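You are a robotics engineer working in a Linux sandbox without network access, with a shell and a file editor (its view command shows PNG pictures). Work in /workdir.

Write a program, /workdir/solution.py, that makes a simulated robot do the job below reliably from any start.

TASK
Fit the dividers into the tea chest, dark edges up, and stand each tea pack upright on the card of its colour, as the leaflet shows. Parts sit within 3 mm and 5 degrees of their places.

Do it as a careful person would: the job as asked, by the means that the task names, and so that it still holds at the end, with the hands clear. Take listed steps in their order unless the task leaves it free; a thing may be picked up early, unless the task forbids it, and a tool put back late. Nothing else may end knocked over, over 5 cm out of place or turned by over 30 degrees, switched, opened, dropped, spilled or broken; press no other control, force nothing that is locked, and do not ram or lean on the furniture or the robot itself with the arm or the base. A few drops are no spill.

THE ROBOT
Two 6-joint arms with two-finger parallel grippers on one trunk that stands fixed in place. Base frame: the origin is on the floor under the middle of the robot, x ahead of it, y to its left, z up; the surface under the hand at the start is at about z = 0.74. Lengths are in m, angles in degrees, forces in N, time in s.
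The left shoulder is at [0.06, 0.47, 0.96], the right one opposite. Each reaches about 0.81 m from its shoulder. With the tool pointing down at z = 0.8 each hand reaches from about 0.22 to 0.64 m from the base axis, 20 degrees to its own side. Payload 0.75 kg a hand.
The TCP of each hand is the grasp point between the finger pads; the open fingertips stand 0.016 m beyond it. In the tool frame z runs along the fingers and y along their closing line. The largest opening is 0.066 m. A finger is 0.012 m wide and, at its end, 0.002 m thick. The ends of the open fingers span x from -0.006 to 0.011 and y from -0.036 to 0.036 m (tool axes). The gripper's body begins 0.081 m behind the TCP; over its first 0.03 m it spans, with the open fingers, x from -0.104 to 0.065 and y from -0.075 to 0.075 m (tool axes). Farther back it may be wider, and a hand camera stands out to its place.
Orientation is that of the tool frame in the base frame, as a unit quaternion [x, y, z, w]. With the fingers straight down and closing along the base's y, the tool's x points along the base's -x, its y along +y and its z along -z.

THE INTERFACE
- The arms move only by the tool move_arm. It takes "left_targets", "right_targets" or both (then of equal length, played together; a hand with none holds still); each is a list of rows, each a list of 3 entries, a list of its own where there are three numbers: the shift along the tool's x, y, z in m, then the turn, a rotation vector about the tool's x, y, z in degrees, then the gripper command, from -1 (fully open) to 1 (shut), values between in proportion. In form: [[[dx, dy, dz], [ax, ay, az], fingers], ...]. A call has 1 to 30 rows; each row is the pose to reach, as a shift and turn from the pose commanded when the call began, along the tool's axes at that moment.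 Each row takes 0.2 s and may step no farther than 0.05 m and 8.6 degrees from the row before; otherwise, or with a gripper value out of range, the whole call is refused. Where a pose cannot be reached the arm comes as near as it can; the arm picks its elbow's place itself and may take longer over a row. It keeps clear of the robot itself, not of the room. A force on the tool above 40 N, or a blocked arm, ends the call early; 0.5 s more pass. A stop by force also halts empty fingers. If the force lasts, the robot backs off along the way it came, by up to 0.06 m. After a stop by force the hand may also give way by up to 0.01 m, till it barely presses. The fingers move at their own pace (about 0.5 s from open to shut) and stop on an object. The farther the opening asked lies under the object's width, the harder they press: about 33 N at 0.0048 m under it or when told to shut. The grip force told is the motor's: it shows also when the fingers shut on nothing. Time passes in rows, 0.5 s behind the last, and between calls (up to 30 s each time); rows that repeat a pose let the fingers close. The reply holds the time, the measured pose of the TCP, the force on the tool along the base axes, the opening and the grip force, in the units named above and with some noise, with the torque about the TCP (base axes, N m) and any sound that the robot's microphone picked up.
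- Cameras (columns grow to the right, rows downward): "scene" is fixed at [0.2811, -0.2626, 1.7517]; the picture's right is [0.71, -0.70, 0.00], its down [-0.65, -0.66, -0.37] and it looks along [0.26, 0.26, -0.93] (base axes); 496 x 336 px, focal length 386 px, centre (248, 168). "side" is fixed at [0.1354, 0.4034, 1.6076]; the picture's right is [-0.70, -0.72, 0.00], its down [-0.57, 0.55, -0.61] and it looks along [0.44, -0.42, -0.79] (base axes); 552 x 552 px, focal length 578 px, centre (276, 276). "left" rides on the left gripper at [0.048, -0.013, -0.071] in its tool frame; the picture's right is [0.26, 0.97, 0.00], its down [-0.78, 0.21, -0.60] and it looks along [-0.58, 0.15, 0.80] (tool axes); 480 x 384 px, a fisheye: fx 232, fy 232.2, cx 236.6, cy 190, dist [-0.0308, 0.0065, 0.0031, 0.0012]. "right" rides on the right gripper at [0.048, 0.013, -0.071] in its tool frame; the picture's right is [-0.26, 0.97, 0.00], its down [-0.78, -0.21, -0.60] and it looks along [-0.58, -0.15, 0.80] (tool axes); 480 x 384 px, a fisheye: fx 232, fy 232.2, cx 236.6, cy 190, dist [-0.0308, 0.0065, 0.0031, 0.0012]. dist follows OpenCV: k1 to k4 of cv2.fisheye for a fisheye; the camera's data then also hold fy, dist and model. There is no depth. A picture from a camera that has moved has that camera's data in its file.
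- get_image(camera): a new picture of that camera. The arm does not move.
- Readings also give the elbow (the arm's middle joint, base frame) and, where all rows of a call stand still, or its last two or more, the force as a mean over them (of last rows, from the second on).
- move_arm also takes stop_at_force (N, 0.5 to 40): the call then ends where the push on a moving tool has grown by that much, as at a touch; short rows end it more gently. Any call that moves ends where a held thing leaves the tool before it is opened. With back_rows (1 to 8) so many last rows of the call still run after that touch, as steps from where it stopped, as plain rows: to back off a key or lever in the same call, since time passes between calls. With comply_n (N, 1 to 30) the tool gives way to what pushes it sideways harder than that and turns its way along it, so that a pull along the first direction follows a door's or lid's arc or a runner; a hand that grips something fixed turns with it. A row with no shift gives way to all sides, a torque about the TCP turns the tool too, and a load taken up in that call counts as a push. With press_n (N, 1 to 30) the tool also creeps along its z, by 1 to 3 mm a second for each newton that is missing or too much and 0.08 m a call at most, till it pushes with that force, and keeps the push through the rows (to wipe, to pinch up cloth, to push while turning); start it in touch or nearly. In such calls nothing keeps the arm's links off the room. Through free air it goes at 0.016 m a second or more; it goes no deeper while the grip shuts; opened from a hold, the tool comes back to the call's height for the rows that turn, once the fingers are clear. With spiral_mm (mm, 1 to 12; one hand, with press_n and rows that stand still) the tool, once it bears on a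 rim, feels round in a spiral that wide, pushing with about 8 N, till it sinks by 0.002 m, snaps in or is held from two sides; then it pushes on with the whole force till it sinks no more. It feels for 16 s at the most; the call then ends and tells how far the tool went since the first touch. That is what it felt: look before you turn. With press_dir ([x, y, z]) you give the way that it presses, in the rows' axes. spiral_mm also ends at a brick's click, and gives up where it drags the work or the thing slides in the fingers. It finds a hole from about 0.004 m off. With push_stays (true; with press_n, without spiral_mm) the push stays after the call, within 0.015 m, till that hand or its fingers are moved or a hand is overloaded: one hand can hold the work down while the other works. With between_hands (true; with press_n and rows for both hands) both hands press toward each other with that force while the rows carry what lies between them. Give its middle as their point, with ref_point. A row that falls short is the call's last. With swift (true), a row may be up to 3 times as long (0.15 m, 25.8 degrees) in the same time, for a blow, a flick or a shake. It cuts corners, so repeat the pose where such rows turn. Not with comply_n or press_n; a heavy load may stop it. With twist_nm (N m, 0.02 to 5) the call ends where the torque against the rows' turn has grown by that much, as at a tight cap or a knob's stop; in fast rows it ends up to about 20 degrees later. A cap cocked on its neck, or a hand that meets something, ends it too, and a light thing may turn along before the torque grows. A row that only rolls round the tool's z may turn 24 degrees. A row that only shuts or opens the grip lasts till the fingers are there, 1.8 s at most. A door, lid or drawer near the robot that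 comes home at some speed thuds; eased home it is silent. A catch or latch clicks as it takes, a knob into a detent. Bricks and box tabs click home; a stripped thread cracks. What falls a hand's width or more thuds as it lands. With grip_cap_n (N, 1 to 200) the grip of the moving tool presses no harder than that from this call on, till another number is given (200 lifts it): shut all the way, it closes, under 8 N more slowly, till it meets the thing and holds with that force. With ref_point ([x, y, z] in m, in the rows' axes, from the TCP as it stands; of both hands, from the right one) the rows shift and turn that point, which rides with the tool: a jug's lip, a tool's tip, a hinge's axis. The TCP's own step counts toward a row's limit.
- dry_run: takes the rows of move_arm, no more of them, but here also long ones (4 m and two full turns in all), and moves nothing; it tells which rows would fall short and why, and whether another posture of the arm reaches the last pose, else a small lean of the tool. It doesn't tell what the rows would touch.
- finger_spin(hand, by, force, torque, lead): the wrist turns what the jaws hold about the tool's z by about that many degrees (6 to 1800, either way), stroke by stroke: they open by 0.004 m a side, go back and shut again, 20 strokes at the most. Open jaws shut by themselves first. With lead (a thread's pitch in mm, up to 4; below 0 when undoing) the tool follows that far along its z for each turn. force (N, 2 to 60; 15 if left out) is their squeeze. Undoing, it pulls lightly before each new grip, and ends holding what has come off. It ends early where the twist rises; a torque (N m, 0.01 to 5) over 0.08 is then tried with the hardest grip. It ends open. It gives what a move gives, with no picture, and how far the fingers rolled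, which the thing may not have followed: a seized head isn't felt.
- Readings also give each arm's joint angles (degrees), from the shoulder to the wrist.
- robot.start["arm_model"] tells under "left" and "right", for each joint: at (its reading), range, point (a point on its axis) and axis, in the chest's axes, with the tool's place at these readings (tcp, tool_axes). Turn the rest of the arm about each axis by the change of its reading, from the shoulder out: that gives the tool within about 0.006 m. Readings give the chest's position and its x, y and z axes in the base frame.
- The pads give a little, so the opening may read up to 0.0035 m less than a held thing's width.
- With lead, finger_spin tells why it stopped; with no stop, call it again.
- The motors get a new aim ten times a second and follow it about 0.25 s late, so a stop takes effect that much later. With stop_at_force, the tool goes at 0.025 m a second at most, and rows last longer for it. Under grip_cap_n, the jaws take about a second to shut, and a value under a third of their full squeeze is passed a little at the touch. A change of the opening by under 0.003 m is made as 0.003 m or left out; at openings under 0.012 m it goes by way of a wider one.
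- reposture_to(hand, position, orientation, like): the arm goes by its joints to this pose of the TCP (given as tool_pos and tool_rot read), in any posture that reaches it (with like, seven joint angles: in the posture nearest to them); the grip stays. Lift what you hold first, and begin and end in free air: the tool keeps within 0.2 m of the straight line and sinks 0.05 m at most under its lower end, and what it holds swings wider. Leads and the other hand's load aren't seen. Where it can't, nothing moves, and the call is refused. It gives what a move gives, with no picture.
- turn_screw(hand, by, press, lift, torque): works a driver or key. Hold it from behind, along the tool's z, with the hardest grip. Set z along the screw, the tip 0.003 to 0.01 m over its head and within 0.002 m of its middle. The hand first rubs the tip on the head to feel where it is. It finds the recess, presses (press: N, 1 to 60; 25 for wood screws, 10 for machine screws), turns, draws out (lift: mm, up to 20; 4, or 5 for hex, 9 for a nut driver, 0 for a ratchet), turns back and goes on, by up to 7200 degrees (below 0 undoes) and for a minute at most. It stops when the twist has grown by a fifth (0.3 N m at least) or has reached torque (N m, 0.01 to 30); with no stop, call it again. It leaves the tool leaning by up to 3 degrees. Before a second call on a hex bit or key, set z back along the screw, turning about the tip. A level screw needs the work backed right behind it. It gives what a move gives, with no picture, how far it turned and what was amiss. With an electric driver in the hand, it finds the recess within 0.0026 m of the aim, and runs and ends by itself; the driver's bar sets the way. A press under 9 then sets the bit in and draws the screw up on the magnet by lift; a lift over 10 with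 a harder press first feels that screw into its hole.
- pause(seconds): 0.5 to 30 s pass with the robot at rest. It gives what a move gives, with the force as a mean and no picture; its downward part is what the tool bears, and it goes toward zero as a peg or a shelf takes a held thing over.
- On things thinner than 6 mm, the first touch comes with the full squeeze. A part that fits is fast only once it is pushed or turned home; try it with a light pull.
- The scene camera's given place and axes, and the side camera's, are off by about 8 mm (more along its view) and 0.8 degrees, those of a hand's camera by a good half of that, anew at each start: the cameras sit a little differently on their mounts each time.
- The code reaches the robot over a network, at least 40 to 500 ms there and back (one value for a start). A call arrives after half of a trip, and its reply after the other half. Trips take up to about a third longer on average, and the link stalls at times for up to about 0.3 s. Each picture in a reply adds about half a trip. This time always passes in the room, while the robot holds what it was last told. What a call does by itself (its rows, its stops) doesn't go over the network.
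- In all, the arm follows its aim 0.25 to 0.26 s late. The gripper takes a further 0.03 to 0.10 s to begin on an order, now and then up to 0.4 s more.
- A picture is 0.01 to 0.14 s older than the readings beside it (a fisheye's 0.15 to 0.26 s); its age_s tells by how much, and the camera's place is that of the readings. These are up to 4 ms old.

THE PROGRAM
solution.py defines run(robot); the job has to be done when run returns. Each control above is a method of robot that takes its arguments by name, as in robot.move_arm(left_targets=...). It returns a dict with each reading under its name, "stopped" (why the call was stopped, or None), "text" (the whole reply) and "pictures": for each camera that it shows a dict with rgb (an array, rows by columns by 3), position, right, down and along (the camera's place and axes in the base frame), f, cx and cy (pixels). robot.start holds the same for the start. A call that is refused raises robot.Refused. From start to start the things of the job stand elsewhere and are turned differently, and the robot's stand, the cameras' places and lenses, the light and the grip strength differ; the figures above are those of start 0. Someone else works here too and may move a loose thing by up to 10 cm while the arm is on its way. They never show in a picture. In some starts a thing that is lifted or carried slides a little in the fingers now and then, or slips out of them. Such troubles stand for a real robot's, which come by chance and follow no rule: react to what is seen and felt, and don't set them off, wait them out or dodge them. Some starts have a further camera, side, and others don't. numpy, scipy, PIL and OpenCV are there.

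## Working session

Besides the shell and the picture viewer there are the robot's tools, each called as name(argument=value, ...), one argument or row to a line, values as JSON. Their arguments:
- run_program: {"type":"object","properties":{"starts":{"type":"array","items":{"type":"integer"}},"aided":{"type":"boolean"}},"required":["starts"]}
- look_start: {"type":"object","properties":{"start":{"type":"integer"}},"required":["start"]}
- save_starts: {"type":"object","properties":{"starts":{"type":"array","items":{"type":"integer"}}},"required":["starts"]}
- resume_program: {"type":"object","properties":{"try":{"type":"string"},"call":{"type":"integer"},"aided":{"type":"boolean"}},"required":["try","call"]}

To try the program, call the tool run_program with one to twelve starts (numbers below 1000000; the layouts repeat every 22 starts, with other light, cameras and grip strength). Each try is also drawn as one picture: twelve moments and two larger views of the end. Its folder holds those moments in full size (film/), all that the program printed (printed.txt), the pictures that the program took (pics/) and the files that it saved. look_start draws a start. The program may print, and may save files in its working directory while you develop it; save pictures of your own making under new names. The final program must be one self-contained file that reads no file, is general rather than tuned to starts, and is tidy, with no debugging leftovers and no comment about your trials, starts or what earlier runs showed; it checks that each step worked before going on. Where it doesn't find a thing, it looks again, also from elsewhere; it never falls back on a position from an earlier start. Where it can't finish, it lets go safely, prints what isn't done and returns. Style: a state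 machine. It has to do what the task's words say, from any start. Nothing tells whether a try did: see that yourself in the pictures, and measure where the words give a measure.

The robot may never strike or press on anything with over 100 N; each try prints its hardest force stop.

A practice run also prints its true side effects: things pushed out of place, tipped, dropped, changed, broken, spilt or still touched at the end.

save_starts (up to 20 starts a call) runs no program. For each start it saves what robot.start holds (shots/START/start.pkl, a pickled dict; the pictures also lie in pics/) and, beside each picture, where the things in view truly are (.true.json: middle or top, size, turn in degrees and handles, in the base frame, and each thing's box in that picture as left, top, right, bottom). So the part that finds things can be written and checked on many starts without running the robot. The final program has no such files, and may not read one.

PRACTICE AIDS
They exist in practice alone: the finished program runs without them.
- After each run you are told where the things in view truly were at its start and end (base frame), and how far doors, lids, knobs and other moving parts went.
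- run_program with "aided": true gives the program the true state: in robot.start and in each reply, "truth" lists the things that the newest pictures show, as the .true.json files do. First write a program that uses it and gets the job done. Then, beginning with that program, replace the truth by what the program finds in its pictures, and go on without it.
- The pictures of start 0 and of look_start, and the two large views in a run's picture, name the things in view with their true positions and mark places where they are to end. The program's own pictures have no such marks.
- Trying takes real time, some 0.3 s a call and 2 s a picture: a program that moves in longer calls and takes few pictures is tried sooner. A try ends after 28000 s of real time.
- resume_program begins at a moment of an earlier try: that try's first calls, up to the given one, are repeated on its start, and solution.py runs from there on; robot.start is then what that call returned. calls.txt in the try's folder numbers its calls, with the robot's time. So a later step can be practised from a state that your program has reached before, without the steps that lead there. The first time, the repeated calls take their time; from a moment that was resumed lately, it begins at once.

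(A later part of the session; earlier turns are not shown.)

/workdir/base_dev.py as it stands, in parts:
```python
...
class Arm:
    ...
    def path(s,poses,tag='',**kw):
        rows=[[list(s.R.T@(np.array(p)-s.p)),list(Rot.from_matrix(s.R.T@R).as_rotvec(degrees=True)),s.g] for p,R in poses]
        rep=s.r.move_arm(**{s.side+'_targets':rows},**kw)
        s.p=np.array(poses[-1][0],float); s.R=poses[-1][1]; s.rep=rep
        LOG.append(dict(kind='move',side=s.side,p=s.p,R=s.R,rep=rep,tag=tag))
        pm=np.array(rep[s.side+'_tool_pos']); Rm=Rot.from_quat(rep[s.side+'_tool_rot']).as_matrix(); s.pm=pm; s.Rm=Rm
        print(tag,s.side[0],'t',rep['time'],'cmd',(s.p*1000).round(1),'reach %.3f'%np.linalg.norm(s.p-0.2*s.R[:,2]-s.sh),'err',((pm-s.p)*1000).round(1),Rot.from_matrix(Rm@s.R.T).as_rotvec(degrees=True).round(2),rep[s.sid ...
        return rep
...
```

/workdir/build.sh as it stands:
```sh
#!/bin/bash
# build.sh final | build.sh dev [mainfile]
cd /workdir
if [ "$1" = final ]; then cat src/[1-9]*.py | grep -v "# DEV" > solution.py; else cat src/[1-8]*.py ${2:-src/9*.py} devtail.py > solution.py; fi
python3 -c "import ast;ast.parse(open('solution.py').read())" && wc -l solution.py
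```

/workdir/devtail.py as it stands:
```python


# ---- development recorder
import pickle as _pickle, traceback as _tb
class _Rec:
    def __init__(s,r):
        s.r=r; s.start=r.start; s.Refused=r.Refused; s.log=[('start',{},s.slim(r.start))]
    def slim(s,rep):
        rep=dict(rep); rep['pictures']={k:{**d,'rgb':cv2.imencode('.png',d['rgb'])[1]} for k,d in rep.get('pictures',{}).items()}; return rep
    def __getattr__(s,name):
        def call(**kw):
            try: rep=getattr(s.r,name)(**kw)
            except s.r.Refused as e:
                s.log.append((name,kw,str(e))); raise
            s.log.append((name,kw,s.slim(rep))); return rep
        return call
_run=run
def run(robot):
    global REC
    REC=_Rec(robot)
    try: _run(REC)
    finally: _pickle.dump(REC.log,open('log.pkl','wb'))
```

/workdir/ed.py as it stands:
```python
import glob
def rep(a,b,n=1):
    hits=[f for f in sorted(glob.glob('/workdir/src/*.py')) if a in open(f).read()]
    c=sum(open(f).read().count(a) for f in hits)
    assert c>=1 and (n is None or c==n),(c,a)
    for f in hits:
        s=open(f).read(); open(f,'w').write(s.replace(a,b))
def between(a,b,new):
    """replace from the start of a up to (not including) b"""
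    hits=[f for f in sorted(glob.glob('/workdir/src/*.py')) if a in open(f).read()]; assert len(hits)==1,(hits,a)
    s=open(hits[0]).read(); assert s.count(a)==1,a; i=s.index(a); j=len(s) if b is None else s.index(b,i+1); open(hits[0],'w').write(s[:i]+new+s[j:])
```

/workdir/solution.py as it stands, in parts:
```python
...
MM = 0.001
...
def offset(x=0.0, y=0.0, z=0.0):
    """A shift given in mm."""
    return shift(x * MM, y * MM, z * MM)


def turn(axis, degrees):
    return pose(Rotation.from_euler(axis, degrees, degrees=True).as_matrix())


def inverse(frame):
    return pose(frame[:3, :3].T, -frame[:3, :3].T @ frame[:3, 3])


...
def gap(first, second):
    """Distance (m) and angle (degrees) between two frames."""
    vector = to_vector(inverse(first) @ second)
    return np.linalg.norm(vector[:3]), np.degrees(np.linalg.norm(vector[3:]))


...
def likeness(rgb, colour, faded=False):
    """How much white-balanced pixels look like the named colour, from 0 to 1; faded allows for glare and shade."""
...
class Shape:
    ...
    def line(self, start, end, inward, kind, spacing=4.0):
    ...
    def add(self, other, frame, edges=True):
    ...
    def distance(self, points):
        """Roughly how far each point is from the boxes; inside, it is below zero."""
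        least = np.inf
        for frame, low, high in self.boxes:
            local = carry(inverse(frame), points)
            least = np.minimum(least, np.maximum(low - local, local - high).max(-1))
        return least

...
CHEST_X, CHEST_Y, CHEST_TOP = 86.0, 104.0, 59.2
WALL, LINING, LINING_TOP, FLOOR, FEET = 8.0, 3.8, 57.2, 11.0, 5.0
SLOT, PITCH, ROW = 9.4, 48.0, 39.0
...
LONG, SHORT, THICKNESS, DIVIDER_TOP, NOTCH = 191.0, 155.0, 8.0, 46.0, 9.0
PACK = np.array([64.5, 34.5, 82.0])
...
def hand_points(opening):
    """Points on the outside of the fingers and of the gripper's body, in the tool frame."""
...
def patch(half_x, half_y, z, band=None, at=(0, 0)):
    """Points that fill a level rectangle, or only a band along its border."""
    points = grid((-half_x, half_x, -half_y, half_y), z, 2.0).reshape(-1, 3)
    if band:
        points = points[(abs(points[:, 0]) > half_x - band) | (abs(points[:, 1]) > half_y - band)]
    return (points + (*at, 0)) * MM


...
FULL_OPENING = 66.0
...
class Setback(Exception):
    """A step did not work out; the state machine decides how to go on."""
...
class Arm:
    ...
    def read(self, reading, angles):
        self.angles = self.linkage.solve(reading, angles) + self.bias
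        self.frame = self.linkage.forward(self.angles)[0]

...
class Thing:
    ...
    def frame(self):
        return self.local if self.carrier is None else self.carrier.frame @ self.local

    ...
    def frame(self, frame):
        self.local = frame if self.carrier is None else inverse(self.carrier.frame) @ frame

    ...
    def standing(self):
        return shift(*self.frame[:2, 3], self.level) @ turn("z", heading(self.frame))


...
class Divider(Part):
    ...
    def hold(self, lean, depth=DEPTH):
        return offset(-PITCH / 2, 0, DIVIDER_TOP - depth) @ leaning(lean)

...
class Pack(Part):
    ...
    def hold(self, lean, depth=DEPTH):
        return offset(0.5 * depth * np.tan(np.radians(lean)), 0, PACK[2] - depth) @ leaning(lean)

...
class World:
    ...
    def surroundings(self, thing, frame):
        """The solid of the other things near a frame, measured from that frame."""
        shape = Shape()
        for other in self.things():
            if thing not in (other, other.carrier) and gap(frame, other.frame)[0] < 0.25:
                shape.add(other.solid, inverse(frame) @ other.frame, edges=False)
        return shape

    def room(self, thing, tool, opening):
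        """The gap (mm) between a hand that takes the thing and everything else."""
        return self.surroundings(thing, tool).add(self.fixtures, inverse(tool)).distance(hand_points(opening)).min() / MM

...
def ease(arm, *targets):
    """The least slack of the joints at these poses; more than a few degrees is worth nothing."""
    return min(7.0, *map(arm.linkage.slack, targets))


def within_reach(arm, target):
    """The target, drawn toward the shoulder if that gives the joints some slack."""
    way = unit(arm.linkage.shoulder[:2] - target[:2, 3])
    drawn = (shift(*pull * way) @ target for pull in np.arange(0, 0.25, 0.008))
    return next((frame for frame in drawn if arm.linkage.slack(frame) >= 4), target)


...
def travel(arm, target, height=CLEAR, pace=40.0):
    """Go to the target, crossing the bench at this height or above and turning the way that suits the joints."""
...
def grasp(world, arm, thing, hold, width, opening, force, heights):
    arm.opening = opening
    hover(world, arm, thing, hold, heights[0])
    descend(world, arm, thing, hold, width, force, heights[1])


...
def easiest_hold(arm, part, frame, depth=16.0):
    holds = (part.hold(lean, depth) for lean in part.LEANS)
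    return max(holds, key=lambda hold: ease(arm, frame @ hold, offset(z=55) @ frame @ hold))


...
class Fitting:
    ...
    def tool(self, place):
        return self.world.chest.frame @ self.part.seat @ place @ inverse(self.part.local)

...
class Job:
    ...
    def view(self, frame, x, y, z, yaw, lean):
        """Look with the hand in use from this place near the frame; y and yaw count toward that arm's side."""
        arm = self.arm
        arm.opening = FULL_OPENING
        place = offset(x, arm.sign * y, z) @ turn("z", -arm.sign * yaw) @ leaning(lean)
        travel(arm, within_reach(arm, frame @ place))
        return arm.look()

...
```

View /workdir/v/m.png

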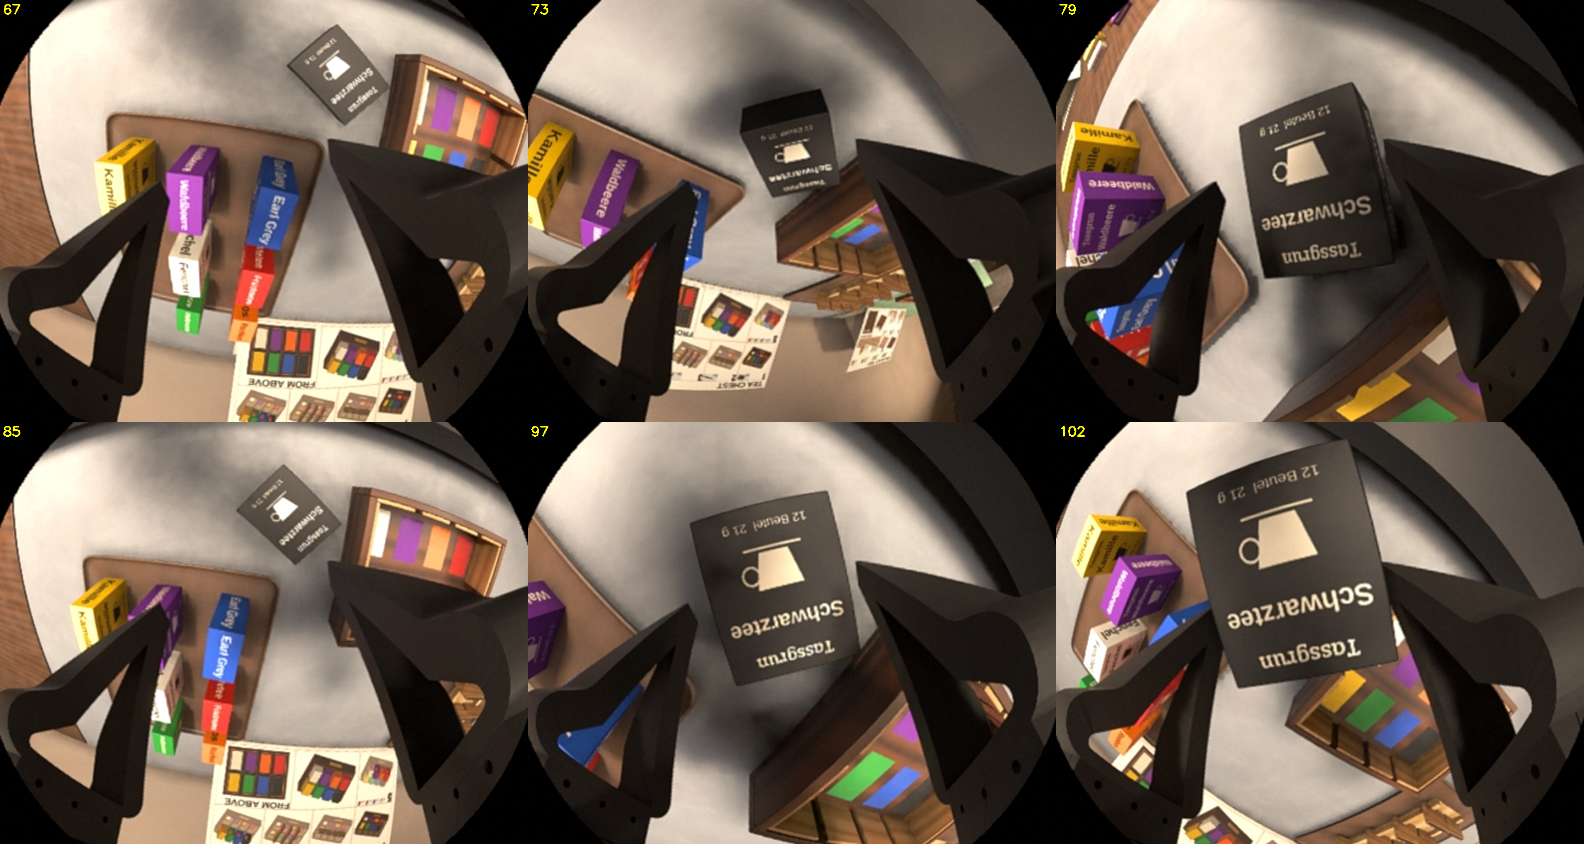

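```bash
cd /workdir && cp -r src src_v4 && cat > /tmp/e1.py <<'EOF'
import sys; sys.path.insert(0,'/workdir')
from ed import rep
rep('''from collections import Counter
''','''"""Fit the dividers into the tea chest and stand each tea pack on the card of its colour.

A fixed camera finds the things roughly; the hand cameras then fit their outlines closely. The chest is
drawn into reach, the left hand fits the dividers, the right hand the packs, and the chest is pushed back.
The state machine that does this is Job, at the end of the file.

Poses are 4 x 4 matrices in m. The sizes of things, the finger openings and small distances are in mm.
"""

from collections import Counter
''')
rep("        self.steps = steps\n","        self.steps = steps  # DEV\n")
rep('''    inside, outside = (np.maximum(likeness(rgb, colour), 0.7 * likeness(rgb, colour, faded=True)) for rgb in (inner, outer))
''','''    inside, outside = (np.maximum(likeness(rgb, colour), 0.7 * likeness(rgb, colour, faded=True))
                       for rgb in (inner, outer))
''')
rep('''                shape.line(*((x + sign * NOTCH / 2, near, DIVIDER_TOP - z) for z in heights), (sign, 0, 0), "light", 1.5)
''','''                start, end = ((x + sign * NOTCH / 2, near, DIVIDER_TOP - z) for z in heights)
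                shape.line(start, end, (sign, 0, 0), "light", 1.5)
''')
rep('''        self.dividers = [Divider("long", LONG, offset(z=FLOOR) @ turn("z", -90))] + [
            Divider(name, SHORT, offset(0, y, FLOOR)) for name, y in (("middle", 0), ("right", -PITCH), ("left", PITCH))]
''','''        self.dividers = [Divider("long", LONG, offset(z=FLOOR) @ turn("z", -90))]
        for name, y in ("middle", 0), ("right", -PITCH), ("left", PITCH):
            self.dividers.append(Divider(name, SHORT, offset(0, y, FLOOR)))
''')
rep('''        return self.surroundings(thing, tool).add(self.fixtures, inverse(tool)).distance(hand_points(opening)).min() / MM
''','''        obstacles = self.surroundings(thing, tool).add(self.fixtures, inverse(tool))
        return obstacles.distance(hand_points(opening)).min() / MM
''')
rep('''        targets = [offset(z=height) @ place @ hold for place in (frame, world.chest.frame @ part.seat) for height in (0, 55)]
''','''        targets = [offset(z=height) @ place @ hold
                   for place in (frame, world.chest.frame @ part.seat) for height in (0, 55)]
''')
rep('''        return ease(arm, spot @ pack.hold(22)) > 5 and np.min(world.surroundings(pack, spot).distance(patch(50, 50, 8))) > 4 * MM
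''','''        room = np.min(world.surroundings(pack, spot).distance(patch(50, 50, 8))) / MM
        return room > 4 and ease(arm, spot @ pack.hold(22)) > 5
''')
rep('''        return ease(arm, tool, offset(z=120) @ tool) + min(20.0, world.room(pack, tool, FULL_OPENING)) - gap(tool, arm.frame)[1] / 45
''','''        room = min(20.0, world.room(pack, tool, FULL_OPENING))
        return ease(arm, tool, offset(z=120) @ tool) + room - gap(tool, arm.frame)[1] / 45
''')
rep('''        grasp(self.world, arm, part, easiest_hold(arm, part, part.frame), part.WIDTH, part.RELEASE + 3, part.FORCE, (55, 22))
''','''        hold = easiest_hold(arm, part, part.frame)
        grasp(self.world, arm, part, hold, part.WIDTH, part.RELEASE + 3, part.FORCE, (55, 22))
''')
rep('''        for arm, things in (self.right, [*world.packs, world.tea_tray]), (self.left, [world.holder, world.divider_tray]):
''','''        for arm, things in ((self.right, [*world.packs, world.tea_tray]),
                            (self.left, [world.holder, world.divider_tray])):
''')
rep('''            for place in (-160, 20, 120, 0, 5), (-150, 180, 150, 55, 0), (-70, 70, 220, 40, 15), (-20, 120, 140, 90, 10):
''','''            for place in self.ROUND_CHEST:
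''')
rep('''        views = [self.view(spot, *place) for place in ((40, 0, 190, 20, -5), (-70, -50, 180, 0, 10), (-10, 100, 180, 70, 5))]
''','''        views = [self.view(spot, *place) for place in self.ROUND_LOST_PART]
''')
rep('''    TRIES = 4
''','''    TRIES = 4
    ROUND_CHEST = (-160, 20, 120, 0, 5), (-150, 180, 150, 55, 0), (-70, 70, 220, 40, 15), (-20, 120, 140, 90, 10)
    ROUND_LOST_PART = (40, 0, 190, 20, -5), (-70, -50, 180, 0, 10), (-10, 100, 180, 70, 5)
''')
rep('''            beside = self.world.chest.standing() @ offset(15 - CHEST_X, arm.sign * 2 * CHEST_Y) @ turn("z", -90 * arm.sign)
''','''            beside = (self.world.chest.standing() @ offset(15 - CHEST_X, arm.sign * 2 * CHEST_Y)
                      @ turn("z", -90 * arm.sign))
''')
rep("lettering < 0.09","lettering < 0.11")
rep('''    frame = max((spot @ turn("z", yaw) for spot in spots for yaw in range(0, 360, 30)), key=merit)
''','''    frame = max((spot @ turn("z", yaw) for spot in spots for yaw in range(0, 360, 30)), key=merit, default=None)
    if frame is None:
        raise Setback(f"there is no room to stand the {pack.name} up")
''')
EOF
python3 /tmp/e1.py && ./build.sh final && awk 'length>120 {print FNR": "length}' solution.py; grep -n "print\|DEV\|truth\|open(" solution.py
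cat > unused.py <<'EOF'
import ast,collections
t=ast.parse(open('solution.py').read())
loads=collections.Counter(); stores=collections.defaultdict(list)
for n in ast.walk(t):
    if isinstance(n,ast.Name):
        if isinstance(n.ctx,ast.Load): loads[n.id]+=1
        else: stores[n.id].append(n.lineno)
    if isinstance(n,ast.Attribute):
        if isinstance(n.ctx,ast.Load): loads[n.attr]+=1
        else: stores[n.attr].append(n.lineno)
    if isinstance(n,(ast.FunctionDef,ast.ClassDef)): stores[n.name].append(n.lineno)
    if isinstance(n,ast.alias): stores[n.asname or n.name].append(n.lineno)
print({k:v for k,v in stores.items() if not loads[k] and k!='_'})
for f in ast.walk(t):
    if isinstance(f,ast.FunctionDef):
        l={n.id for n in ast.walk(f) if isinstance(n,ast.Name) and isinstance(n.ctx,ast.Load)}
        s={n.id for n in ast.walk(f) if isinstance(n,ast.Name) and isinstance(n.ctx,ast.Store)}|{a.arg for a in f.args.args}
        u=s-l-{'_','self'}
        if u: print(f.name,u)
EOF
python3 unused.py
```

```text
1802 solution.py
1466: 122
1528:                print(f"{state.__name__}: {setback}")
1796:                print(f"Not done: the {part.name} is not in its place.")
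1798:            print(f"Not done: the {thing.name} is not back where it stood.")
{'gaussian_filter1d': [17]}
holder_shape {'eye'}
tray_shape {'eye'}
```

```bash
cd /workdir && cat > /tmp/e2.py <<'EOF'
import sys; sys.path.insert(0,'/workdir')
from ed import rep
rep("gaussian_filter1d, grey_dilation","grey_dilation")
rep('''        travel(self.arm, within_reach(self.arm, self.tool(offset(-8, -8, PACK[2] + 14))), self.arm.frame[2, 3], pace=25.0)
''','''        above = within_reach(self.arm, self.tool(offset(-8, -8, PACK[2] + 14)))
        travel(self.arm, above, self.arm.frame[2, 3], pace=25.0)
''')
EOF
python3 /tmp/e2.py && ./build.sh final && awk 'length>120 {print FNR": "length}' solution.py; python3 unused.py; python3 -c "import solution"
```

```text
1803 solution.py
{}
holder_shape {'eye'}
tray_shape {'eye'}
```

run_program(
  starts=[56,57,58,59,60,61,62,63,64,65,66,67],
)

```text
start 56: the program ran to its end; ended at 669 s after 447 calls; force stops 0; side effects: none; picture: runs/033_start56/film.png
truly, at the start (base frame, m): long divider middle [0.628, 0.263, 0.773], turned -93.0 degrees; short divider middle [0.448, 0.273, 0.773], turned -93.0 degrees; short divider middle [0.508, 0.27, 0.773], turned -93.0 degrees; short divider middle [0.568, 0.267, 0.773], turned -93.0 degrees; black tea pack middle [0.523, -0.404, 0.785], turned -92.0 degrees; blue tea pack middle [0.429, -0.235, 0.785], turned -96.0 degrees; green tea pack middle [0.629, -0.327, 0.785], turned -96.0 degrees; yellow tea pack middle [0.421, -0.399, 0.785], turned -93.0 degrees; red tea pack middle [0.531, -0.24, 0.785], turned -95.0 degrees; orange tea pack middle [0.633, -0.246, 0.785], turned -94.0 degrees; purple tea pack middle [0.425, -0.317, 0.785], turned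 -91.0 degrees; white tea pack middle [0.551, -0.334, 0.785], turned -167.0 degrees; tea chest middle [0.497, -0.025, 0.77], turned -93.0 degrees; divider holder middle [0.538, 0.268, 0.753], turned -93.0 degrees; divider tray middle [0.558, 0.267, 0.746], turned -93.0 degrees; tea tray middle [0.527, -0.322, 0.746], turned -93.0 degrees
truly, at the end (base frame, m): long divider middle [0.497, -0.022, 0.774], turned -90.0 degrees; short divider middle [0.497, 0.026, 0.774], turned 0.0 degrees; short divider middle [0.497, -0.071, 0.774], turned 0.0 degrees; short divider middle [0.497, -0.023, 0.774], turned 0.0 degrees; black tea pack middle [0.537, 0.05, 0.792], turned -90.0 degrees; blue tea pack middle [0.537, 0.002, 0.792], turned -90.0 degrees; green tea pack middle [0.536, -0.046, 0.792], turned -90.0 degrees; yellow tea pack middle [0.536, -0.094, 0.792], turned 90.0 degrees; red tea pack middle [0.458, 0.048, 0.792], turned -90.0 degrees; orange tea pack middle [0.459, 0.003, 0.792], turned -89.0 degrees; purple tea pack middle [0.457, -0.046, 0.792], turned -89.0 degrees; white tea pack middle [0.458, -0.095, 0.792], turned -90.0 degrees; cocoa drink box middle [0.156, -0.803, 0.757], turned -1.0 degrees; raisin box middle [0.281, -0.81, 0.75], turned -5.0 degrees; cheese pack middle [0.396, -0.816, 0.75], turned -2.0 degrees; breakfast tray middle [0.483, 0.747, 0.749], turned -93.0 degrees

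start 57: the program ran to its end; ended at 947 s after 484 calls; force stops 0; side effects: none; picture: runs/033_start57/film.png
truly, at the start (base frame, m): long divider middle [0.639, 0.325, 0.773], turned -90.0 degrees; short divider middle [0.459, 0.326, 0.773], turned -90.0 degrees; short divider middle [0.519, 0.326, 0.773], turned -90.0 degrees; short divider middle [0.579, 0.326, 0.773], turned -90.0 degrees; black tea pack middle [0.574, -0.383, 0.785], turned -89.0 degrees; blue tea pack middle [0.472, -0.219, 0.785], turned -93.0 degrees; green tea pack middle [0.676, -0.301, 0.785], turned -93.0 degrees; yellow tea pack middle [0.472, -0.383, 0.785], turned -90.0 degrees; red tea pack middle [0.574, -0.219, 0.785], turned -92.0 degrees; orange tea pack middle [0.676, -0.219, 0.785], turned -91.0 degrees; purple tea pack middle [0.472, -0.301, 0.785], turned -88.0 degrees; white tea pack middle [0.574, -0.301, 0.785], turned -87.0 degrees; tea chest middle [0.529, -0.006, 0.77], turned -90.0 degrees; tea tray middle [0.574, -0.301, 0.746], turned -90.0 degrees
truly, at the end (base frame, m): long divider middle [0.528, -0.01, 0.774], turned -85.0 degrees; short divider middle [0.524, 0.038, 0.774], turned 4.0 degrees; short divider middle [0.531, -0.057, 0.774], turned 4.0 degrees; short divider middle [0.528, -0.01, 0.774], turned 4.0 degrees; black tea pack middle [0.561, 0.064, 0.792], turned -85.0 degrees; blue tea pack middle [0.565, 0.017, 0.792], turned -86.0 degrees; green tea pack middle [0.569, -0.031, 0.792], turned -86.0 degrees; yellow tea pack middle [0.572, -0.08, 0.792], turned -86.0 degrees; red tea pack middle [0.483, 0.058, 0.792], turned -85.0 degrees; orange tea pack middle [0.488, 0.013, 0.792], turned -86.0 degrees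; purple tea pack middle [0.491, -0.036, 0.792], turned -86.0 degrees; white tea pack middle [0.493, -0.084, 0.792], turned -86.0 degrees; cocoa drink box middle [0.228, -0.8, 0.757], turned 2.0 degrees; raisin box middle [0.353, -0.801, 0.75], turned -2.0 degrees; cheese pack middle [0.468, -0.801, 0.75], turned 1.0 degrees; breakfast tray middle [0.476, 0.764, 0.749], turned -90.0 degrees
adjust_part: the white pack is not where it was

start 58: the program ran to its end; ended at 688 s after 399 calls; force stops 0; side effects: none; picture: runs/033_start58/film.png
truly, at the start (base frame, m): long divider middle [0.607, 0.258, 0.773], turned -81.0 degrees; short divider middle [0.429, 0.23, 0.773], turned -81.0 degrees; short divider middle [0.489, 0.239, 0.773], turned -81.0 degrees; short divider middle [0.548, 0.249, 0.773], turned -81.0 degrees; black tea pack middle [0.645, -0.454, 0.785], turned -80.0 degrees; blue tea pack middle [0.52, -0.307, 0.785], turned -84.0 degrees; green tea pack middle [0.734, -0.357, 0.785], turned -84.0 degrees; yellow tea pack middle [0.545, -0.469, 0.785], turned -81.0 degrees; red tea pack middle [0.621, -0.292, 0.785], turned -83.0 degrees; orange tea pack middle [0.722, -0.276, 0.785], turned -82.0 degrees; purple tea pack middle [0.532, -0.388, 0.785], turned -79.0 degrees; white tea pack middle [0.639, -0.388, 0.785], turned 93.0 degrees; divider holder middle [0.518, 0.244, 0.753], turned -81.0 degrees; divider tray middle [0.538, 0.247, 0.746], turned -81.0 degrees; tea chest middle [0.544, -0.088, 0.77], turned -81.0 degrees; cocoa drink box middle [0.367, -0.919, 0.757], turned 11.0 degrees
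truly, at the end (base frame, m): long divider middle [0.543, -0.072, 0.774], turned -100.0 degrees; short divider middle [0.551, -0.024, 0.774], turned -10.0 degrees; short divider middle [0.534, -0.12, 0.774], turned -10.0 degrees; short divider middle [0.543, -0.072, 0.774], turned -10.0 degrees; black tea pack middle [0.593, -0.01, 0.792], turned -100.0 degrees; blue tea pack middle [0.585, -0.056, 0.792], turned -100.0 degrees; green tea pack middle [0.577, -0.105, 0.792], turned -101.0 degrees; yellow tea pack middle [0.567, -0.15, 0.792], turned -99.0 degrees; red tea pack middle [0.516, 0.004, 0.792], turned -100.0 degrees; orange tea pack middle [0.507, -0.043, 0.792], turned -100.0 degrees; purple tea pack middle [0.499, -0.09, 0.792], turned -99.0 degrees; white tea pack middle [0.491, -0.138, 0.792], turned 80.0 degrees; breakfast tray middle [0.374, 0.665, 0.749], turned -81.0 degrees; cocoa drink box middle [0.367, -0.919, 0.757], turned 11.0 degrees

start 59: the program ran to its end; ended at 693 s after 457 calls; force stops 0; side effects: none; picture: runs/033_start59/film.png
truly, at the start (base frame, m): long divider middle [0.63, 0.307, 0.773], turned -91.0 degrees; short divider middle [0.45, 0.31, 0.773], turned -91.0 degrees; short divider middle [0.51, 0.309, 0.773], turned -91.0 degrees; short divider middle [0.57, 0.308, 0.773], turned -91.0 degrees; black tea pack middle [0.53, -0.398, 0.785], turned -92.0 degrees; blue tea pack middle [0.437, -0.229, 0.785], turned -96.0 degrees; green tea pack middle [0.636, -0.322, 0.785], turned -96.0 degrees; yellow tea pack middle [0.428, -0.393, 0.785], turned -93.0 degrees; red tea pack middle [0.538, -0.235, 0.785], turned -95.0 degrees; orange tea pack middle [0.64, -0.24, 0.785], turned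 -94.0 degrees; purple tea pack middle [0.432, -0.311, 0.785], turned -91.0 degrees; white tea pack middle [0.541, -0.325, 0.785], turned 96.0 degrees; tea chest middle [0.505, -0.02, 0.77], turned -93.0 degrees; tea tray middle [0.534, -0.317, 0.746], turned -93.0 degrees; divider holder middle [0.54, 0.308, 0.753], turned -91.0 degrees; divider tray middle [0.56, 0.308, 0.746], turned -91.0 degrees
truly, at the end (base frame, m): long divider middle [0.502, -0.015, 0.774], turned -90.0 degrees; short divider middle [0.502, 0.033, 0.774], turned 1.0 degrees; short divider middle [0.502, -0.063, 0.774], turned 1.0 degrees; short divider middle [0.503, -0.015, 0.774], turned 0.0 degrees; black tea pack middle [0.541, 0.056, 0.792], turned -90.0 degrees; blue tea pack middle [0.541, 0.01, 0.792], turned -90.0 degrees; green tea pack middle [0.542, -0.038, 0.792], turned -90.0 degrees; yellow tea pack middle [0.541, -0.087, 0.792], turned -90.0 degrees; red tea pack middle [0.463, 0.056, 0.792], turned -90.0 degrees; orange tea pack middle [0.464, 0.01, 0.792], turned -89.0 degrees; purple tea pack middle [0.463, -0.04, 0.792], turned -90.0 degrees; white tea pack middle [0.465, -0.086, 0.792], turned 90.0 degrees; cocoa drink box middle [0.163, -0.797, 0.757], turned -1.0 degrees; raisin box middle [0.287, -0.804, 0.75], turned -5.0 degrees; cheese pack middle [0.402, -0.81, 0.75], turned -2.0 degrees; breakfast tray middle [0.492, 0.752, 0.749], turned -93.0 degrees

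start 60: the program ran to its end; ended at 673 s after 468 calls; force stops 0; side effects: none; picture: runs/033_start60/film.png
truly, at the start (base frame, m): long divider middle [0.615, 0.227, 0.773], turned -91.0 degrees; short divider middle [0.435, 0.229, 0.773], turned -91.0 degrees; short divider middle [0.495, 0.228, 0.773], turned -91.0 degrees; short divider middle [0.555, 0.227, 0.773], turned -91.0 degrees; black tea pack middle [0.539, -0.444, 0.785], turned -90.0 degrees; blue tea pack middle [0.438, -0.279, 0.785], turned -94.0 degrees; green tea pack middle [0.641, -0.364, 0.785], turned -94.0 degrees; yellow tea pack middle [0.437, -0.443, 0.785], turned -91.0 degrees; red tea pack middle [0.54, -0.28, 0.785], turned -93.0 degrees; orange tea pack middle [0.642, -0.282, 0.785], turned -92.0 degrees; purple tea pack middle [0.437, -0.361, 0.785], turned -89.0 degrees; white tea pack middle [0.548, -0.347, 0.785], turned -102.0 degrees; tea tray middle [0.539, -0.362, 0.746], turned -91.0 degrees; tea chest middle [0.497, -0.067, 0.77], turned -91.0 degrees; divider holder middle [0.525, 0.228, 0.753], turned -91.0 degrees
truly, at the end (base frame, m): long divider middle [0.496, -0.064, 0.774], turned -106.0 degrees; short divider middle [0.509, -0.018, 0.774], turned -16.0 degrees; short divider middle [0.483, -0.11, 0.774], turned -16.0 degrees; short divider middle [0.497, -0.065, 0.774], turned -16.0 degrees; black tea pack middle [0.554, -0.005, 0.792], turned -106.0 degrees; blue tea pack middle [0.541, -0.052, 0.792], turned -106.0 degrees; green tea pack middle [0.528, -0.098, 0.792], turned -106.0 degrees; yellow tea pack middle [0.512, -0.144, 0.792], turned -106.0 degrees; red tea pack middle [0.479, 0.013, 0.792], turned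 -106.0 degrees; orange tea pack middle [0.464, -0.03, 0.792], turned -107.0 degrees; purple tea pack middle [0.452, -0.076, 0.792], turned -106.0 degrees; white tea pack middle [0.438, -0.122, 0.792], turned -106.0 degrees; cocoa drink box middle [0.189, -0.859, 0.757], turned 1.0 degrees; raisin box middle [0.314, -0.86, 0.75], turned -3.0 degrees; breakfast tray middle [0.45, 0.703, 0.749], turned -91.0 degrees; cheese pack middle [0.429, -0.861, 0.75], turned 0.0 degrees

start 61: the program ran to its end; ended at 788 s after 421 calls; force stops 0; side effects: none; picture: runs/033_start61/film.png
truly, at the start (base frame, m): long divider middle [0.698, 0.231, 0.773], turned -106.0 degrees; short divider middle [0.525, 0.282, 0.773], turned -106.0 degrees; short divider middle [0.583, 0.265, 0.773], turned -106.0 degrees; short divider middle [0.64, 0.248, 0.773], turned -106.0 degrees; black tea pack middle [0.46, -0.368, 0.785], turned -107.0 degrees; blue tea pack middle [0.413, -0.181, 0.785], turned -111.0 degrees; green tea pack middle [0.582, -0.321, 0.785], turned -111.0 degrees; yellow tea pack middle [0.363, -0.337, 0.785], turned -108.0 degrees; red tea pack middle [0.51, -0.212, 0.785], turned -110.0 degrees; orange tea pack middle [0.607, -0.243, 0.785], turned -109.0 degrees; purple tea pack middle [0.388, -0.259, 0.785], turned -106.0 degrees; white tea pack middle [0.479, -0.301, 0.785], turned 71.0 degrees; tea chest middle [0.527, 0.003, 0.77], turned -105.0 degrees; tea tray middle [0.485, -0.29, 0.746], turned -108.0 degrees; divider holder middle [0.612, 0.256, 0.753], turned -106.0 degrees; divider tray middle [0.631, 0.251, 0.746], turned -106.0 degrees
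truly, at the end (base frame, m): long divider middle [0.525, 0.005, 0.774], turned -87.0 degrees; short divider middle [0.522, 0.052, 0.774], turned 3.0 degrees; short divider middle [0.527, -0.043, 0.774], turned 3.0 degrees; short divider middle [0.525, 0.004, 0.774], turned 3.0 degrees; black tea pack middle [0.56, 0.079, 0.792], turned -87.0 degrees; blue tea pack middle [0.562, 0.032, 0.792], turned -86.0 degrees; green tea pack middle [0.565, -0.016, 0.792], turned -87.0 degrees; yellow tea pack middle [0.567, -0.066, 0.792], turned -87.0 degrees; red tea pack middle [0.481, 0.075, 0.792], turned -86.0 degrees; orange tea pack middle [0.484, 0.027, 0.792], turned -86.0 degrees; purple tea pack middle [0.486, -0.022, 0.792], turned -88.0 degrees; white tea pack middle [0.489, -0.069, 0.792], turned 92.0 degrees; raisin box middle [0.154, -0.721, 0.75], turned -17.0 degrees; cheese pack middle [0.265, -0.75, 0.75], turned -14.0 degrees; cocoa drink box middle [0.033, -0.689, 0.757], turned -13.0 degrees

start 62: the program ran to its end; ended at 748 s after 472 calls; force stops 0; side effects: none; picture: runs/033_start62/film.png
truly, at the start (base frame, m): long divider middle [0.609, 0.248, 0.773], turned -89.0 degrees; short divider middle [0.429, 0.243, 0.773], turned -89.0 degrees; short divider middle [0.489, 0.245, 0.773], turned -89.0 degrees; short divider middle [0.549, 0.247, 0.773], turned -89.0 degrees; black tea pack middle [0.552, -0.451, 0.785], turned -89.0 degrees; blue tea pack middle [0.449, -0.288, 0.785], turned -93.0 degrees; green tea pack middle [0.654, -0.369, 0.785], turned -93.0 degrees; yellow tea pack middle [0.45, -0.452, 0.785], turned -90.0 degrees; red tea pack middle [0.551, -0.287, 0.785], turned -92.0 degrees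; orange tea pack middle [0.653, -0.287, 0.785], turned -91.0 degrees; purple tea pack middle [0.45, -0.37, 0.785], turned -88.0 degrees; white tea pack middle [0.552, -0.369, 0.785], turned -87.0 degrees; raisin box middle [0.334, -0.87, 0.75], turned -2.0 degrees; cocoa drink box middle [0.209, -0.871, 0.757], turned 2.0 degrees; cheese pack middle [0.449, -0.87, 0.75], turned 1.0 degrees; tea chest middle [0.505, -0.074, 0.77], turned -90.0 degrees
truly, at the end (base frame, m): long divider middle [0.503, -0.064, 0.774], turned -105.0 degrees; short divider middle [0.515, -0.018, 0.774], turned -14.0 degrees; short divider middle [0.491, -0.111, 0.774], turned -15.0 degrees; short divider middle [0.503, -0.064, 0.774], turned -15.0 degrees; black tea pack middle [0.558, -0.005, 0.792], turned -104.0 degrees; blue tea pack middle [0.546, -0.05, 0.792], turned -104.0 degrees; green tea pack middle [0.535, -0.099, 0.792], turned -105.0 degrees; yellow tea pack middle [0.522, -0.144, 0.792], turned -104.0 degrees; red tea pack middle [0.483, 0.015, 0.792], turned -104.0 degrees; orange tea pack middle [0.47, -0.032, 0.792], turned -104.0 degrees; purple tea pack middle [0.458, -0.078, 0.792], turned -105.0 degrees; white tea pack middle [0.446, -0.123, 0.792], turned -106.0 degrees; cocoa drink box middle [0.209, -0.871, 0.757], turned 2.0 degrees; breakfast tray middle [0.446, 0.695, 0.749], turned -90.0 degrees; raisin box middle [0.334, -0.87, 0.75], turned -2.0 degrees; cheese pack middle [0.449, -0.87, 0.75], turned 1.0 degrees
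fit_part: the long divider does not go home

start 63: the program ran to its end; ended at 677 s after 443 calls; force stops 0; side effects: none; picture: runs/033_start63/film.png
truly, at the start (base frame, m): long divider middle [0.66, 0.284, 0.773], turned -97.0 degrees; short divider middle [0.481, 0.306, 0.773], turned -97.0 degrees; short divider middle [0.541, 0.299, 0.773], turned -97.0 degrees; short divider middle [0.6, 0.291, 0.773], turned -97.0 degrees; black tea pack middle [0.537, -0.412, 0.785], turned -94.0 degrees; blue tea pack middle [0.45, -0.24, 0.785], turned -98.0 degrees; green tea pack middle [0.646, -0.339, 0.785], turned -98.0 degrees; yellow tea pack middle [0.436, -0.403, 0.785], turned -95.0 degrees; red tea pack middle [0.551, -0.248, 0.785], turned -97.0 degrees; orange tea pack middle [0.653, -0.257, 0.785], turned -96.0 degrees; purple tea pack middle [0.443, -0.321, 0.785], turned -93.0 degrees; white tea pack middle [0.544, -0.33, 0.785], turned -92.0 degrees; tea chest middle [0.524, -0.032, 0.77], turned -95.0 degrees; divider holder middle [0.571, 0.295, 0.753], turned -97.0 degrees; tea tray middle [0.544, -0.33, 0.746], turned -95.0 degrees
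truly, at the end (base frame, m): long divider middle [0.523, -0.024, 0.774], turned -93.0 degrees; short divider middle [0.526, 0.024, 0.774], turned -3.0 degrees; short divider middle [0.521, -0.073, 0.774], turned -3.0 degrees; short divider middle [0.524, -0.025, 0.774], turned -3.0 degrees; black tea pack middle [0.565, 0.045, 0.792], turned -93.0 degrees; blue tea pack middle [0.562, -0.001, 0.792], turned -94.0 degrees; green tea pack middle [0.562, -0.051, 0.792], turned -93.0 degrees; yellow tea pack middle [0.557, -0.098, 0.792], turned -93.0 degrees; red tea pack middle [0.488, 0.05, 0.792], turned -93.0 degrees; orange tea pack middle [0.487, 0.001, 0.792], turned -92.0 degrees; purple tea pack middle [0.483, -0.046, 0.792], turned -93.0 degrees; white tea pack middle [0.479, -0.094, 0.792], turned -94.0 degrees; cocoa drink box middle [0.158, -0.799, 0.757], turned -3.0 degrees; raisin box middle [0.283, -0.81, 0.75], turned -7.0 degrees; cheese pack middle [0.397, -0.819, 0.75], turned -4.0 degrees; breakfast tray middle [0.535, 0.74, 0.749], turned -95.0 degrees

start 64: the program ran to its end; ended at 717 s after 514 calls; force stops 0; side effects: none; picture: runs/033_start64/film.png
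truly, at the start (base frame, m): long divider middle [0.654, 0.265, 0.773], turned -94.0 degrees; short divider middle [0.474, 0.279, 0.773], turned -94.0 degrees; short divider middle [0.534, 0.274, 0.773], turned -94.0 degrees; short divider middle [0.594, 0.27, 0.773], turned -94.0 degrees; black tea pack middle [0.515, -0.41, 0.785], turned -95.0 degrees; blue tea pack middle [0.432, -0.236, 0.785], turned -99.0 degrees; green tea pack middle [0.626, -0.34, 0.785], turned -99.0 degrees; yellow tea pack middle [0.414, -0.399, 0.785], turned -96.0 degrees; red tea pack middle [0.533, -0.247, 0.785], turned -98.0 degrees; orange tea pack middle [0.635, -0.259, 0.785], turned -97.0 degrees; purple tea pack middle [0.423, -0.317, 0.785], turned -94.0 degrees; white tea pack middle [0.524, -0.329, 0.785], turned -93.0 degrees; tea chest middle [0.513, -0.031, 0.77], turned -96.0 degrees; tea tray middle [0.524, -0.329, 0.746], turned -96.0 degrees
truly, at the end (base frame, m): long divider middle [0.51, -0.026, 0.774], turned -93.0 degrees; short divider middle [0.513, 0.022, 0.774], turned -3.0 degrees; short divider middle [0.507, -0.074, 0.774], turned -3.0 degrees; short divider middle [0.51, -0.026, 0.774], turned -4.0 degrees; black tea pack middle [0.553, 0.044, 0.792], turned -93.0 degrees; blue tea pack middle [0.551, -0.004, 0.792], turned -94.0 degrees; green tea pack middle [0.546, -0.052, 0.792], turned -93.0 degrees; yellow tea pack middle [0.545, -0.101, 0.792], turned -94.0 degrees; red tea pack middle [0.475, 0.05, 0.792], turned -93.0 degrees; orange tea pack middle [0.474, 0.001, 0.792], turned -92.0 degrees; purple tea pack middle [0.469, -0.047, 0.792], turned -93.0 degrees; white tea pack middle [0.466, -0.095, 0.792], turned -93.0 degrees; raisin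 box middle [0.249, -0.801, 0.75], turned -8.0 degrees; cocoa drink box middle [0.125, -0.787, 0.757], turned -4.0 degrees; cheese pack middle [0.364, -0.814, 0.75], turned -5.0 degrees; breakfast tray middle [0.545, 0.741, 0.749], turned -96.0 degrees

start 65: the program ran to its end; ended at 495 s after 292 calls; force stops 0; side effects: none; picture: runs/033_start65/film.png
truly, at the start (base frame, m): long divider middle [0.688, 0.26, 0.773], turned -99.0 degrees; short divider middle [0.51, 0.288, 0.773], turned -99.0 degrees; short divider middle [0.57, 0.279, 0.773], turned -99.0 degrees; short divider middle [0.629, 0.269, 0.773], turned -99.0 degrees; black tea pack middle [0.51, -0.36, 0.785], turned -99.0 degrees; blue tea pack middle [0.439, -0.18, 0.785], turned -103.0 degrees; green tea pack middle [0.625, -0.298, 0.785], turned -103.0 degrees; yellow tea pack middle [0.409, -0.342, 0.785], turned -100.0 degrees; red tea pack middle [0.539, -0.199, 0.785], turned -102.0 degrees; orange tea pack middle [0.639, -0.217, 0.785], turned -101.0 degrees; purple tea pack middle [0.424, -0.261, 0.785], turned -98.0 degrees; white tea pack middle [0.536, -0.267, 0.785], turned -85.0 degrees; tea chest middle [0.533, 0.019, 0.77], turned -100.0 degrees; tea tray middle [0.524, -0.279, 0.746], turned -100.0 degrees; divider holder middle [0.599, 0.274, 0.753], turned -99.0 degrees
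truly, at the end (base frame, m): long divider middle [0.532, 0.024, 0.774], turned -84.0 degrees; short divider middle [0.526, 0.071, 0.774], turned 6.0 degrees; short divider middle [0.538, -0.025, 0.774], turned 6.0 degrees; short divider middle [0.532, 0.023, 0.774], turned 6.0 degrees; black tea pack middle [0.566, 0.098, 0.814], turned -84.0 degrees; blue tea pack middle [0.439, -0.18, 0.785], turned -103.0 degrees; green tea pack middle [0.625, -0.298, 0.785], turned -103.0 degrees; yellow tea pack middle [0.409, -0.342, 0.785], turned -100.0 degrees; red tea pack middle [0.539, -0.199, 0.785], turned -102.0 degrees; orange tea pack middle [0.639, -0.217, 0.785], turned -101.0 degrees; purple tea pack middle [0.424, -0.261, 0.785], turned -98.0 degrees; white tea pack middle [0.536, -0.267, 0.785], turned -85.0 degrees; raisin box middle [0.218, -0.732, 0.75], turned -12.0 degrees; cocoa drink box middle [0.095, -0.709, 0.757], turned -8.0 degrees; cheese pack middle [0.331, -0.752, 0.75], turned -9.0 degrees
fit_part: the right arm does not reach [0.36 0.08 0.92]
seek_part: the black pack was not found
pick_fallen_pack: the right arm does not reach [0.48 0.09 0.92]
pick_fallen_pack: the right arm does not reach [0.48 0.09 0.92]
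pick_fallen_pack: the right arm does not reach [0.48 0.09 0.92]
pick_fallen_pack: the right arm does not reach [0.48 0.09 0.92]
Not done: the black pack is not in its place.
Not done: the blue pack is not in its place.
Not done: the green pack is not in its place.
Not done: the yellow pack is not in its place.
Not done: the red pack is not in its place.
Not done: the orange pack is not in its place.
Not done: the purple pack is not in its place.
Not done: the white pack is not in its place.

start 66: the program ran to its end; ended at 746 s after 413 calls; force stops 0; side effects: none; picture: runs/033_start66/film.png
truly, at the start (base frame, m): long divider middle [0.591, 0.281, 0.773], turned -82.0 degrees; short divider middle [0.412, 0.257, 0.773], turned -82.0 degrees; short divider middle [0.472, 0.265, 0.773], turned -82.0 degrees; short divider middle [0.531, 0.273, 0.773], turned -82.0 degrees; black tea pack middle [0.608, -0.383, 0.785], turned -82.0 degrees; blue tea pack middle [0.486, -0.233, 0.785], turned -86.0 degrees; green tea pack middle [0.699, -0.288, 0.785], turned -86.0 degrees; yellow tea pack middle [0.507, -0.396, 0.785], turned -83.0 degrees; red tea pack middle [0.587, -0.22, 0.785], turned -85.0 degrees; orange tea pack middle [0.689, -0.207, 0.785], turned -84.0 degrees; purple tea pack middle [0.497, -0.314, 0.785], turned -81.0 degrees; white tea pack middle [0.618, -0.302, 0.785], turned -94.0 degrees; cocoa drink box middle [0.319, -0.841, 0.757], turned 9.0 degrees; divider holder middle [0.502, 0.269, 0.753], turned -82.0 degrees; raisin box middle [0.443, -0.825, 0.75], turned 5.0 degrees; tea chest middle [0.516, -0.014, 0.77], turned -83.0 degrees
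truly, at the end (base frame, m): long divider middle [0.516, -0.015, 0.774], turned -88.0 degrees; short divider middle [0.515, 0.033, 0.774], turned 2.0 degrees; short divider middle [0.518, -0.063, 0.774], turned 2.0 degrees; short divider middle [0.517, -0.015, 0.774], turned 2.0 degrees; black tea pack middle [0.552, 0.058, 0.792], turned -88.0 degrees; blue tea pack middle [0.554, 0.01, 0.792], turned -88.0 degrees; green tea pack middle [0.556, -0.037, 0.792], turned -89.0 degrees; yellow tea pack middle [0.556, -0.086, 0.792], turned -89.0 degrees; red tea pack middle [0.474, 0.055, 0.792], turned -88.0 degrees; orange tea pack middle [0.477, 0.008, 0.792], turned -88.0 degrees; purple tea pack middle [0.477, -0.04, 0.792], turned -87.0 degrees; white tea pack middle [0.479, -0.089, 0.792], turned -88.0 degrees; breakfast tray middle [0.363, 0.742, 0.749], turned -83.0 degrees; cocoa drink box middle [0.319, -0.841, 0.757], turned 9.0 degrees; raisin box middle [0.443, -0.825, 0.75], turned 5.0 degrees

start 67: the program ran to its end; ended at 725 s after 441 calls; force stops 0; side effects: none; picture: runs/033_start67/film.png
truly, at the start (base frame, m): long divider middle [0.628, 0.297, 0.773], turned -92.0 degrees; short divider middle [0.448, 0.303, 0.773], turned -92.0 degrees; short divider middle [0.508, 0.301, 0.773], turned -92.0 degrees; short divider middle [0.568, 0.299, 0.773], turned -92.0 degrees; black tea pack middle [0.536, -0.372, 0.785], turned -91.0 degrees; blue tea pack middle [0.439, -0.205, 0.785], turned -95.0 degrees; green tea pack middle [0.64, -0.294, 0.785], turned -95.0 degrees; yellow tea pack middle [0.434, -0.369, 0.785], turned -92.0 degrees; red tea pack middle [0.541, -0.208, 0.785], turned -94.0 degrees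; orange tea pack middle [0.643, -0.212, 0.785], turned -93.0 degrees; purple tea pack middle [0.437, -0.287, 0.785], turned -90.0 degrees; white tea pack middle [0.539, -0.29, 0.785], turned -89.0 degrees; raisin box middle [0.302, -0.783, 0.75], turned -4.0 degrees; cheese pack middle [0.417, -0.787, 0.75], turned -1.0 degrees; cocoa drink box middle [0.177, -0.779, 0.757], turned 0.0 degrees; tea chest middle [0.503, 0.006, 0.77], turned -92.0 degrees
truly, at the end (base frame, m): long divider middle [0.501, 0.005, 0.774], turned -82.0 degrees; short divider middle [0.494, 0.052, 0.774], turned 8.0 degrees; short divider middle [0.507, -0.043, 0.774], turned 8.0 degrees; short divider middle [0.501, 0.004, 0.774], turned 8.0 degrees; black tea pack middle [0.529, 0.081, 0.792], turned -82.0 degrees; blue tea pack middle [0.537, 0.033, 0.792], turned -82.0 degrees; green tea pack middle [0.543, -0.014, 0.792], turned -82.0 degrees; yellow tea pack middle [0.55, -0.062, 0.792], turned -82.0 degrees; red tea pack middle [0.452, 0.07, 0.792], turned -82.0 degrees; orange tea pack middle [0.46, 0.023, 0.792], turned -82.0 degrees; purple tea pack middle [0.466, -0.025, 0.792], turned -82.0 degrees; white tea pack middle [0.472, -0.071, 0.792], turned -82.0 degrees; cocoa drink box middle [0.177, -0.779, 0.757], turned 0.0 degrees; raisin box middle [0.302, -0.783, 0.75], turned -4.0 degrees; cheese pack middle [0.417, -0.787, 0.75], turned -1.0 degrees; breakfast tray middle [0.473, 0.777, 0.749], turned -92.0 degrees
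```

```bash
cd /workdir && ls runs/033_start65 runs/033_start65/film; ls runs/033_start65/pics | tail -60; tail -90 runs/033_start65/calls.txt | cut -c1-200
```

```text
runs/033_start65:
calls.txt
film
film.png
pics
printed.txt
solution.py

runs/033_start65/film:
00_0s.png
01_21s.png
02_46s.png
03_71s.png
04_97s.png
05_126s.png
06_159s.png
07_205s.png
08_259s.png
09_320s.png
10_406s.png
11_495s.png
228_right.json
228_right.png
230_right.json
230_right.png
233_right.json
233_right.png
237_right.json
237_right.png
240_right.json
240_right.png
244_right.json
244_right.png
246_right.json
246_right.png
251_right.json
251_right.png
256_right.json
256_right.png
267_right.json
267_right.png
269_right.json
269_right.png
271_right.json
271_right.png
277_right.json
277_right.png
279_right.json
279_right.png
281_right.json
281_right.png
283_right.json
283_right.png
289_right.json
289_right.png
291_right.json
291_right.png
293_right.json
293_right.png
295_right.json
295_right.png
301_right.json
301_right.png
303_right.json
303_right.png
305_right.json
305_right.png
307_right.json
307_right.png
312_right.json
312_right.png
314_right.json
314_right.png
317_right.json
317_right.png
319_right.json
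319_right.png
325_left.json
325_left.png
332_left.json
332_left.png
203 333.4 s move_arm
204 334.5 s move_arm
205 334.6 s get_image
206 336.1 s move_arm
207 337.9 s move_arm
208 338.0 s get_image
209 340.7 s move_arm
210 340.8 s get_image
211 344.2 s move_arm
212 345.4 s move_arm
213 346.6 s move_arm
214 347.9 s move_arm
215 348.0 s get_image
216 350.3 s move_arm
217 351.5 s move_arm
218 352.5 s move_arm
219 353.5 s move_arm
220 353.6 s get_image
221 355.5 s move_arm
222 356.7 s move_arm
223 357.8 s move_arm
224 358.9 s move_arm
225 359.9 s move_arm
226 360.9 s move_arm
227 361.9 s move_arm
228 363.1 s move_arm
229 365.3 s move_arm
230 365.4 s get_image
231 367.6 s move_arm
232 367.7 s get_image
233 371.2 s move_arm
234 371.3 s get_image
235 385.0 s move_arm
236 386.1 s move_arm
237 387.1 s move_arm
238 389.9 s move_arm
239 390.0 s get_image
240 392.1 s move_arm
241 392.2 s get_image
242 395.7 s move_arm
243 395.8 s get_image
244 404.9 s move_arm
245 405.0 s get_image
246 406.2 s move_arm
247 407.2 s move_arm
248 408.2 s move_arm
249 410.5 s move_arm
250 410.6 s get_image
251 412.6 s move_arm
252 412.8 s get_image
253 416.2 s move_arm
254 416.3 s get_image
255 423.0 s move_arm
256 423.1 s get_image
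257 424.3 s move_arm
258 425.3 s move_arm
259 426.3 s move_arm
260 428.6 s move_arm
261 428.7 s get_image
262 430.7 s move_arm
263 430.8 s get_image
264 434.3 s move_arm
265 434.4 s get_image
266 440.9 s move_arm
267 441.0 s get_image
268 442.2 s move_arm
269 443.2 s move_arm
270 444.2 s move_arm
271 446.6 s move_arm
272 446.7 s get_image
273 448.8 s move_arm
274 448.9 s get_image
275 452.4 s move_arm
276 452.5 s get_image
277 460.2 s move_arm
278 460.4 s get_image
279 461.5 s move_arm
280 462.6 s move_arm
281 463.8 s move_arm
282 466.9 s reposture_to
283 471.3 s move_arm
284 471.4 s get_image
285 475.9 s move_arm
286 477.3 s move_arm
287 483.9 s move_arm
288 487.0 s move_arm
289 488.8 s move_arm
290 488.9 s get_image
291 492.4 s move_arm
292 495.2 s reposture_to
```

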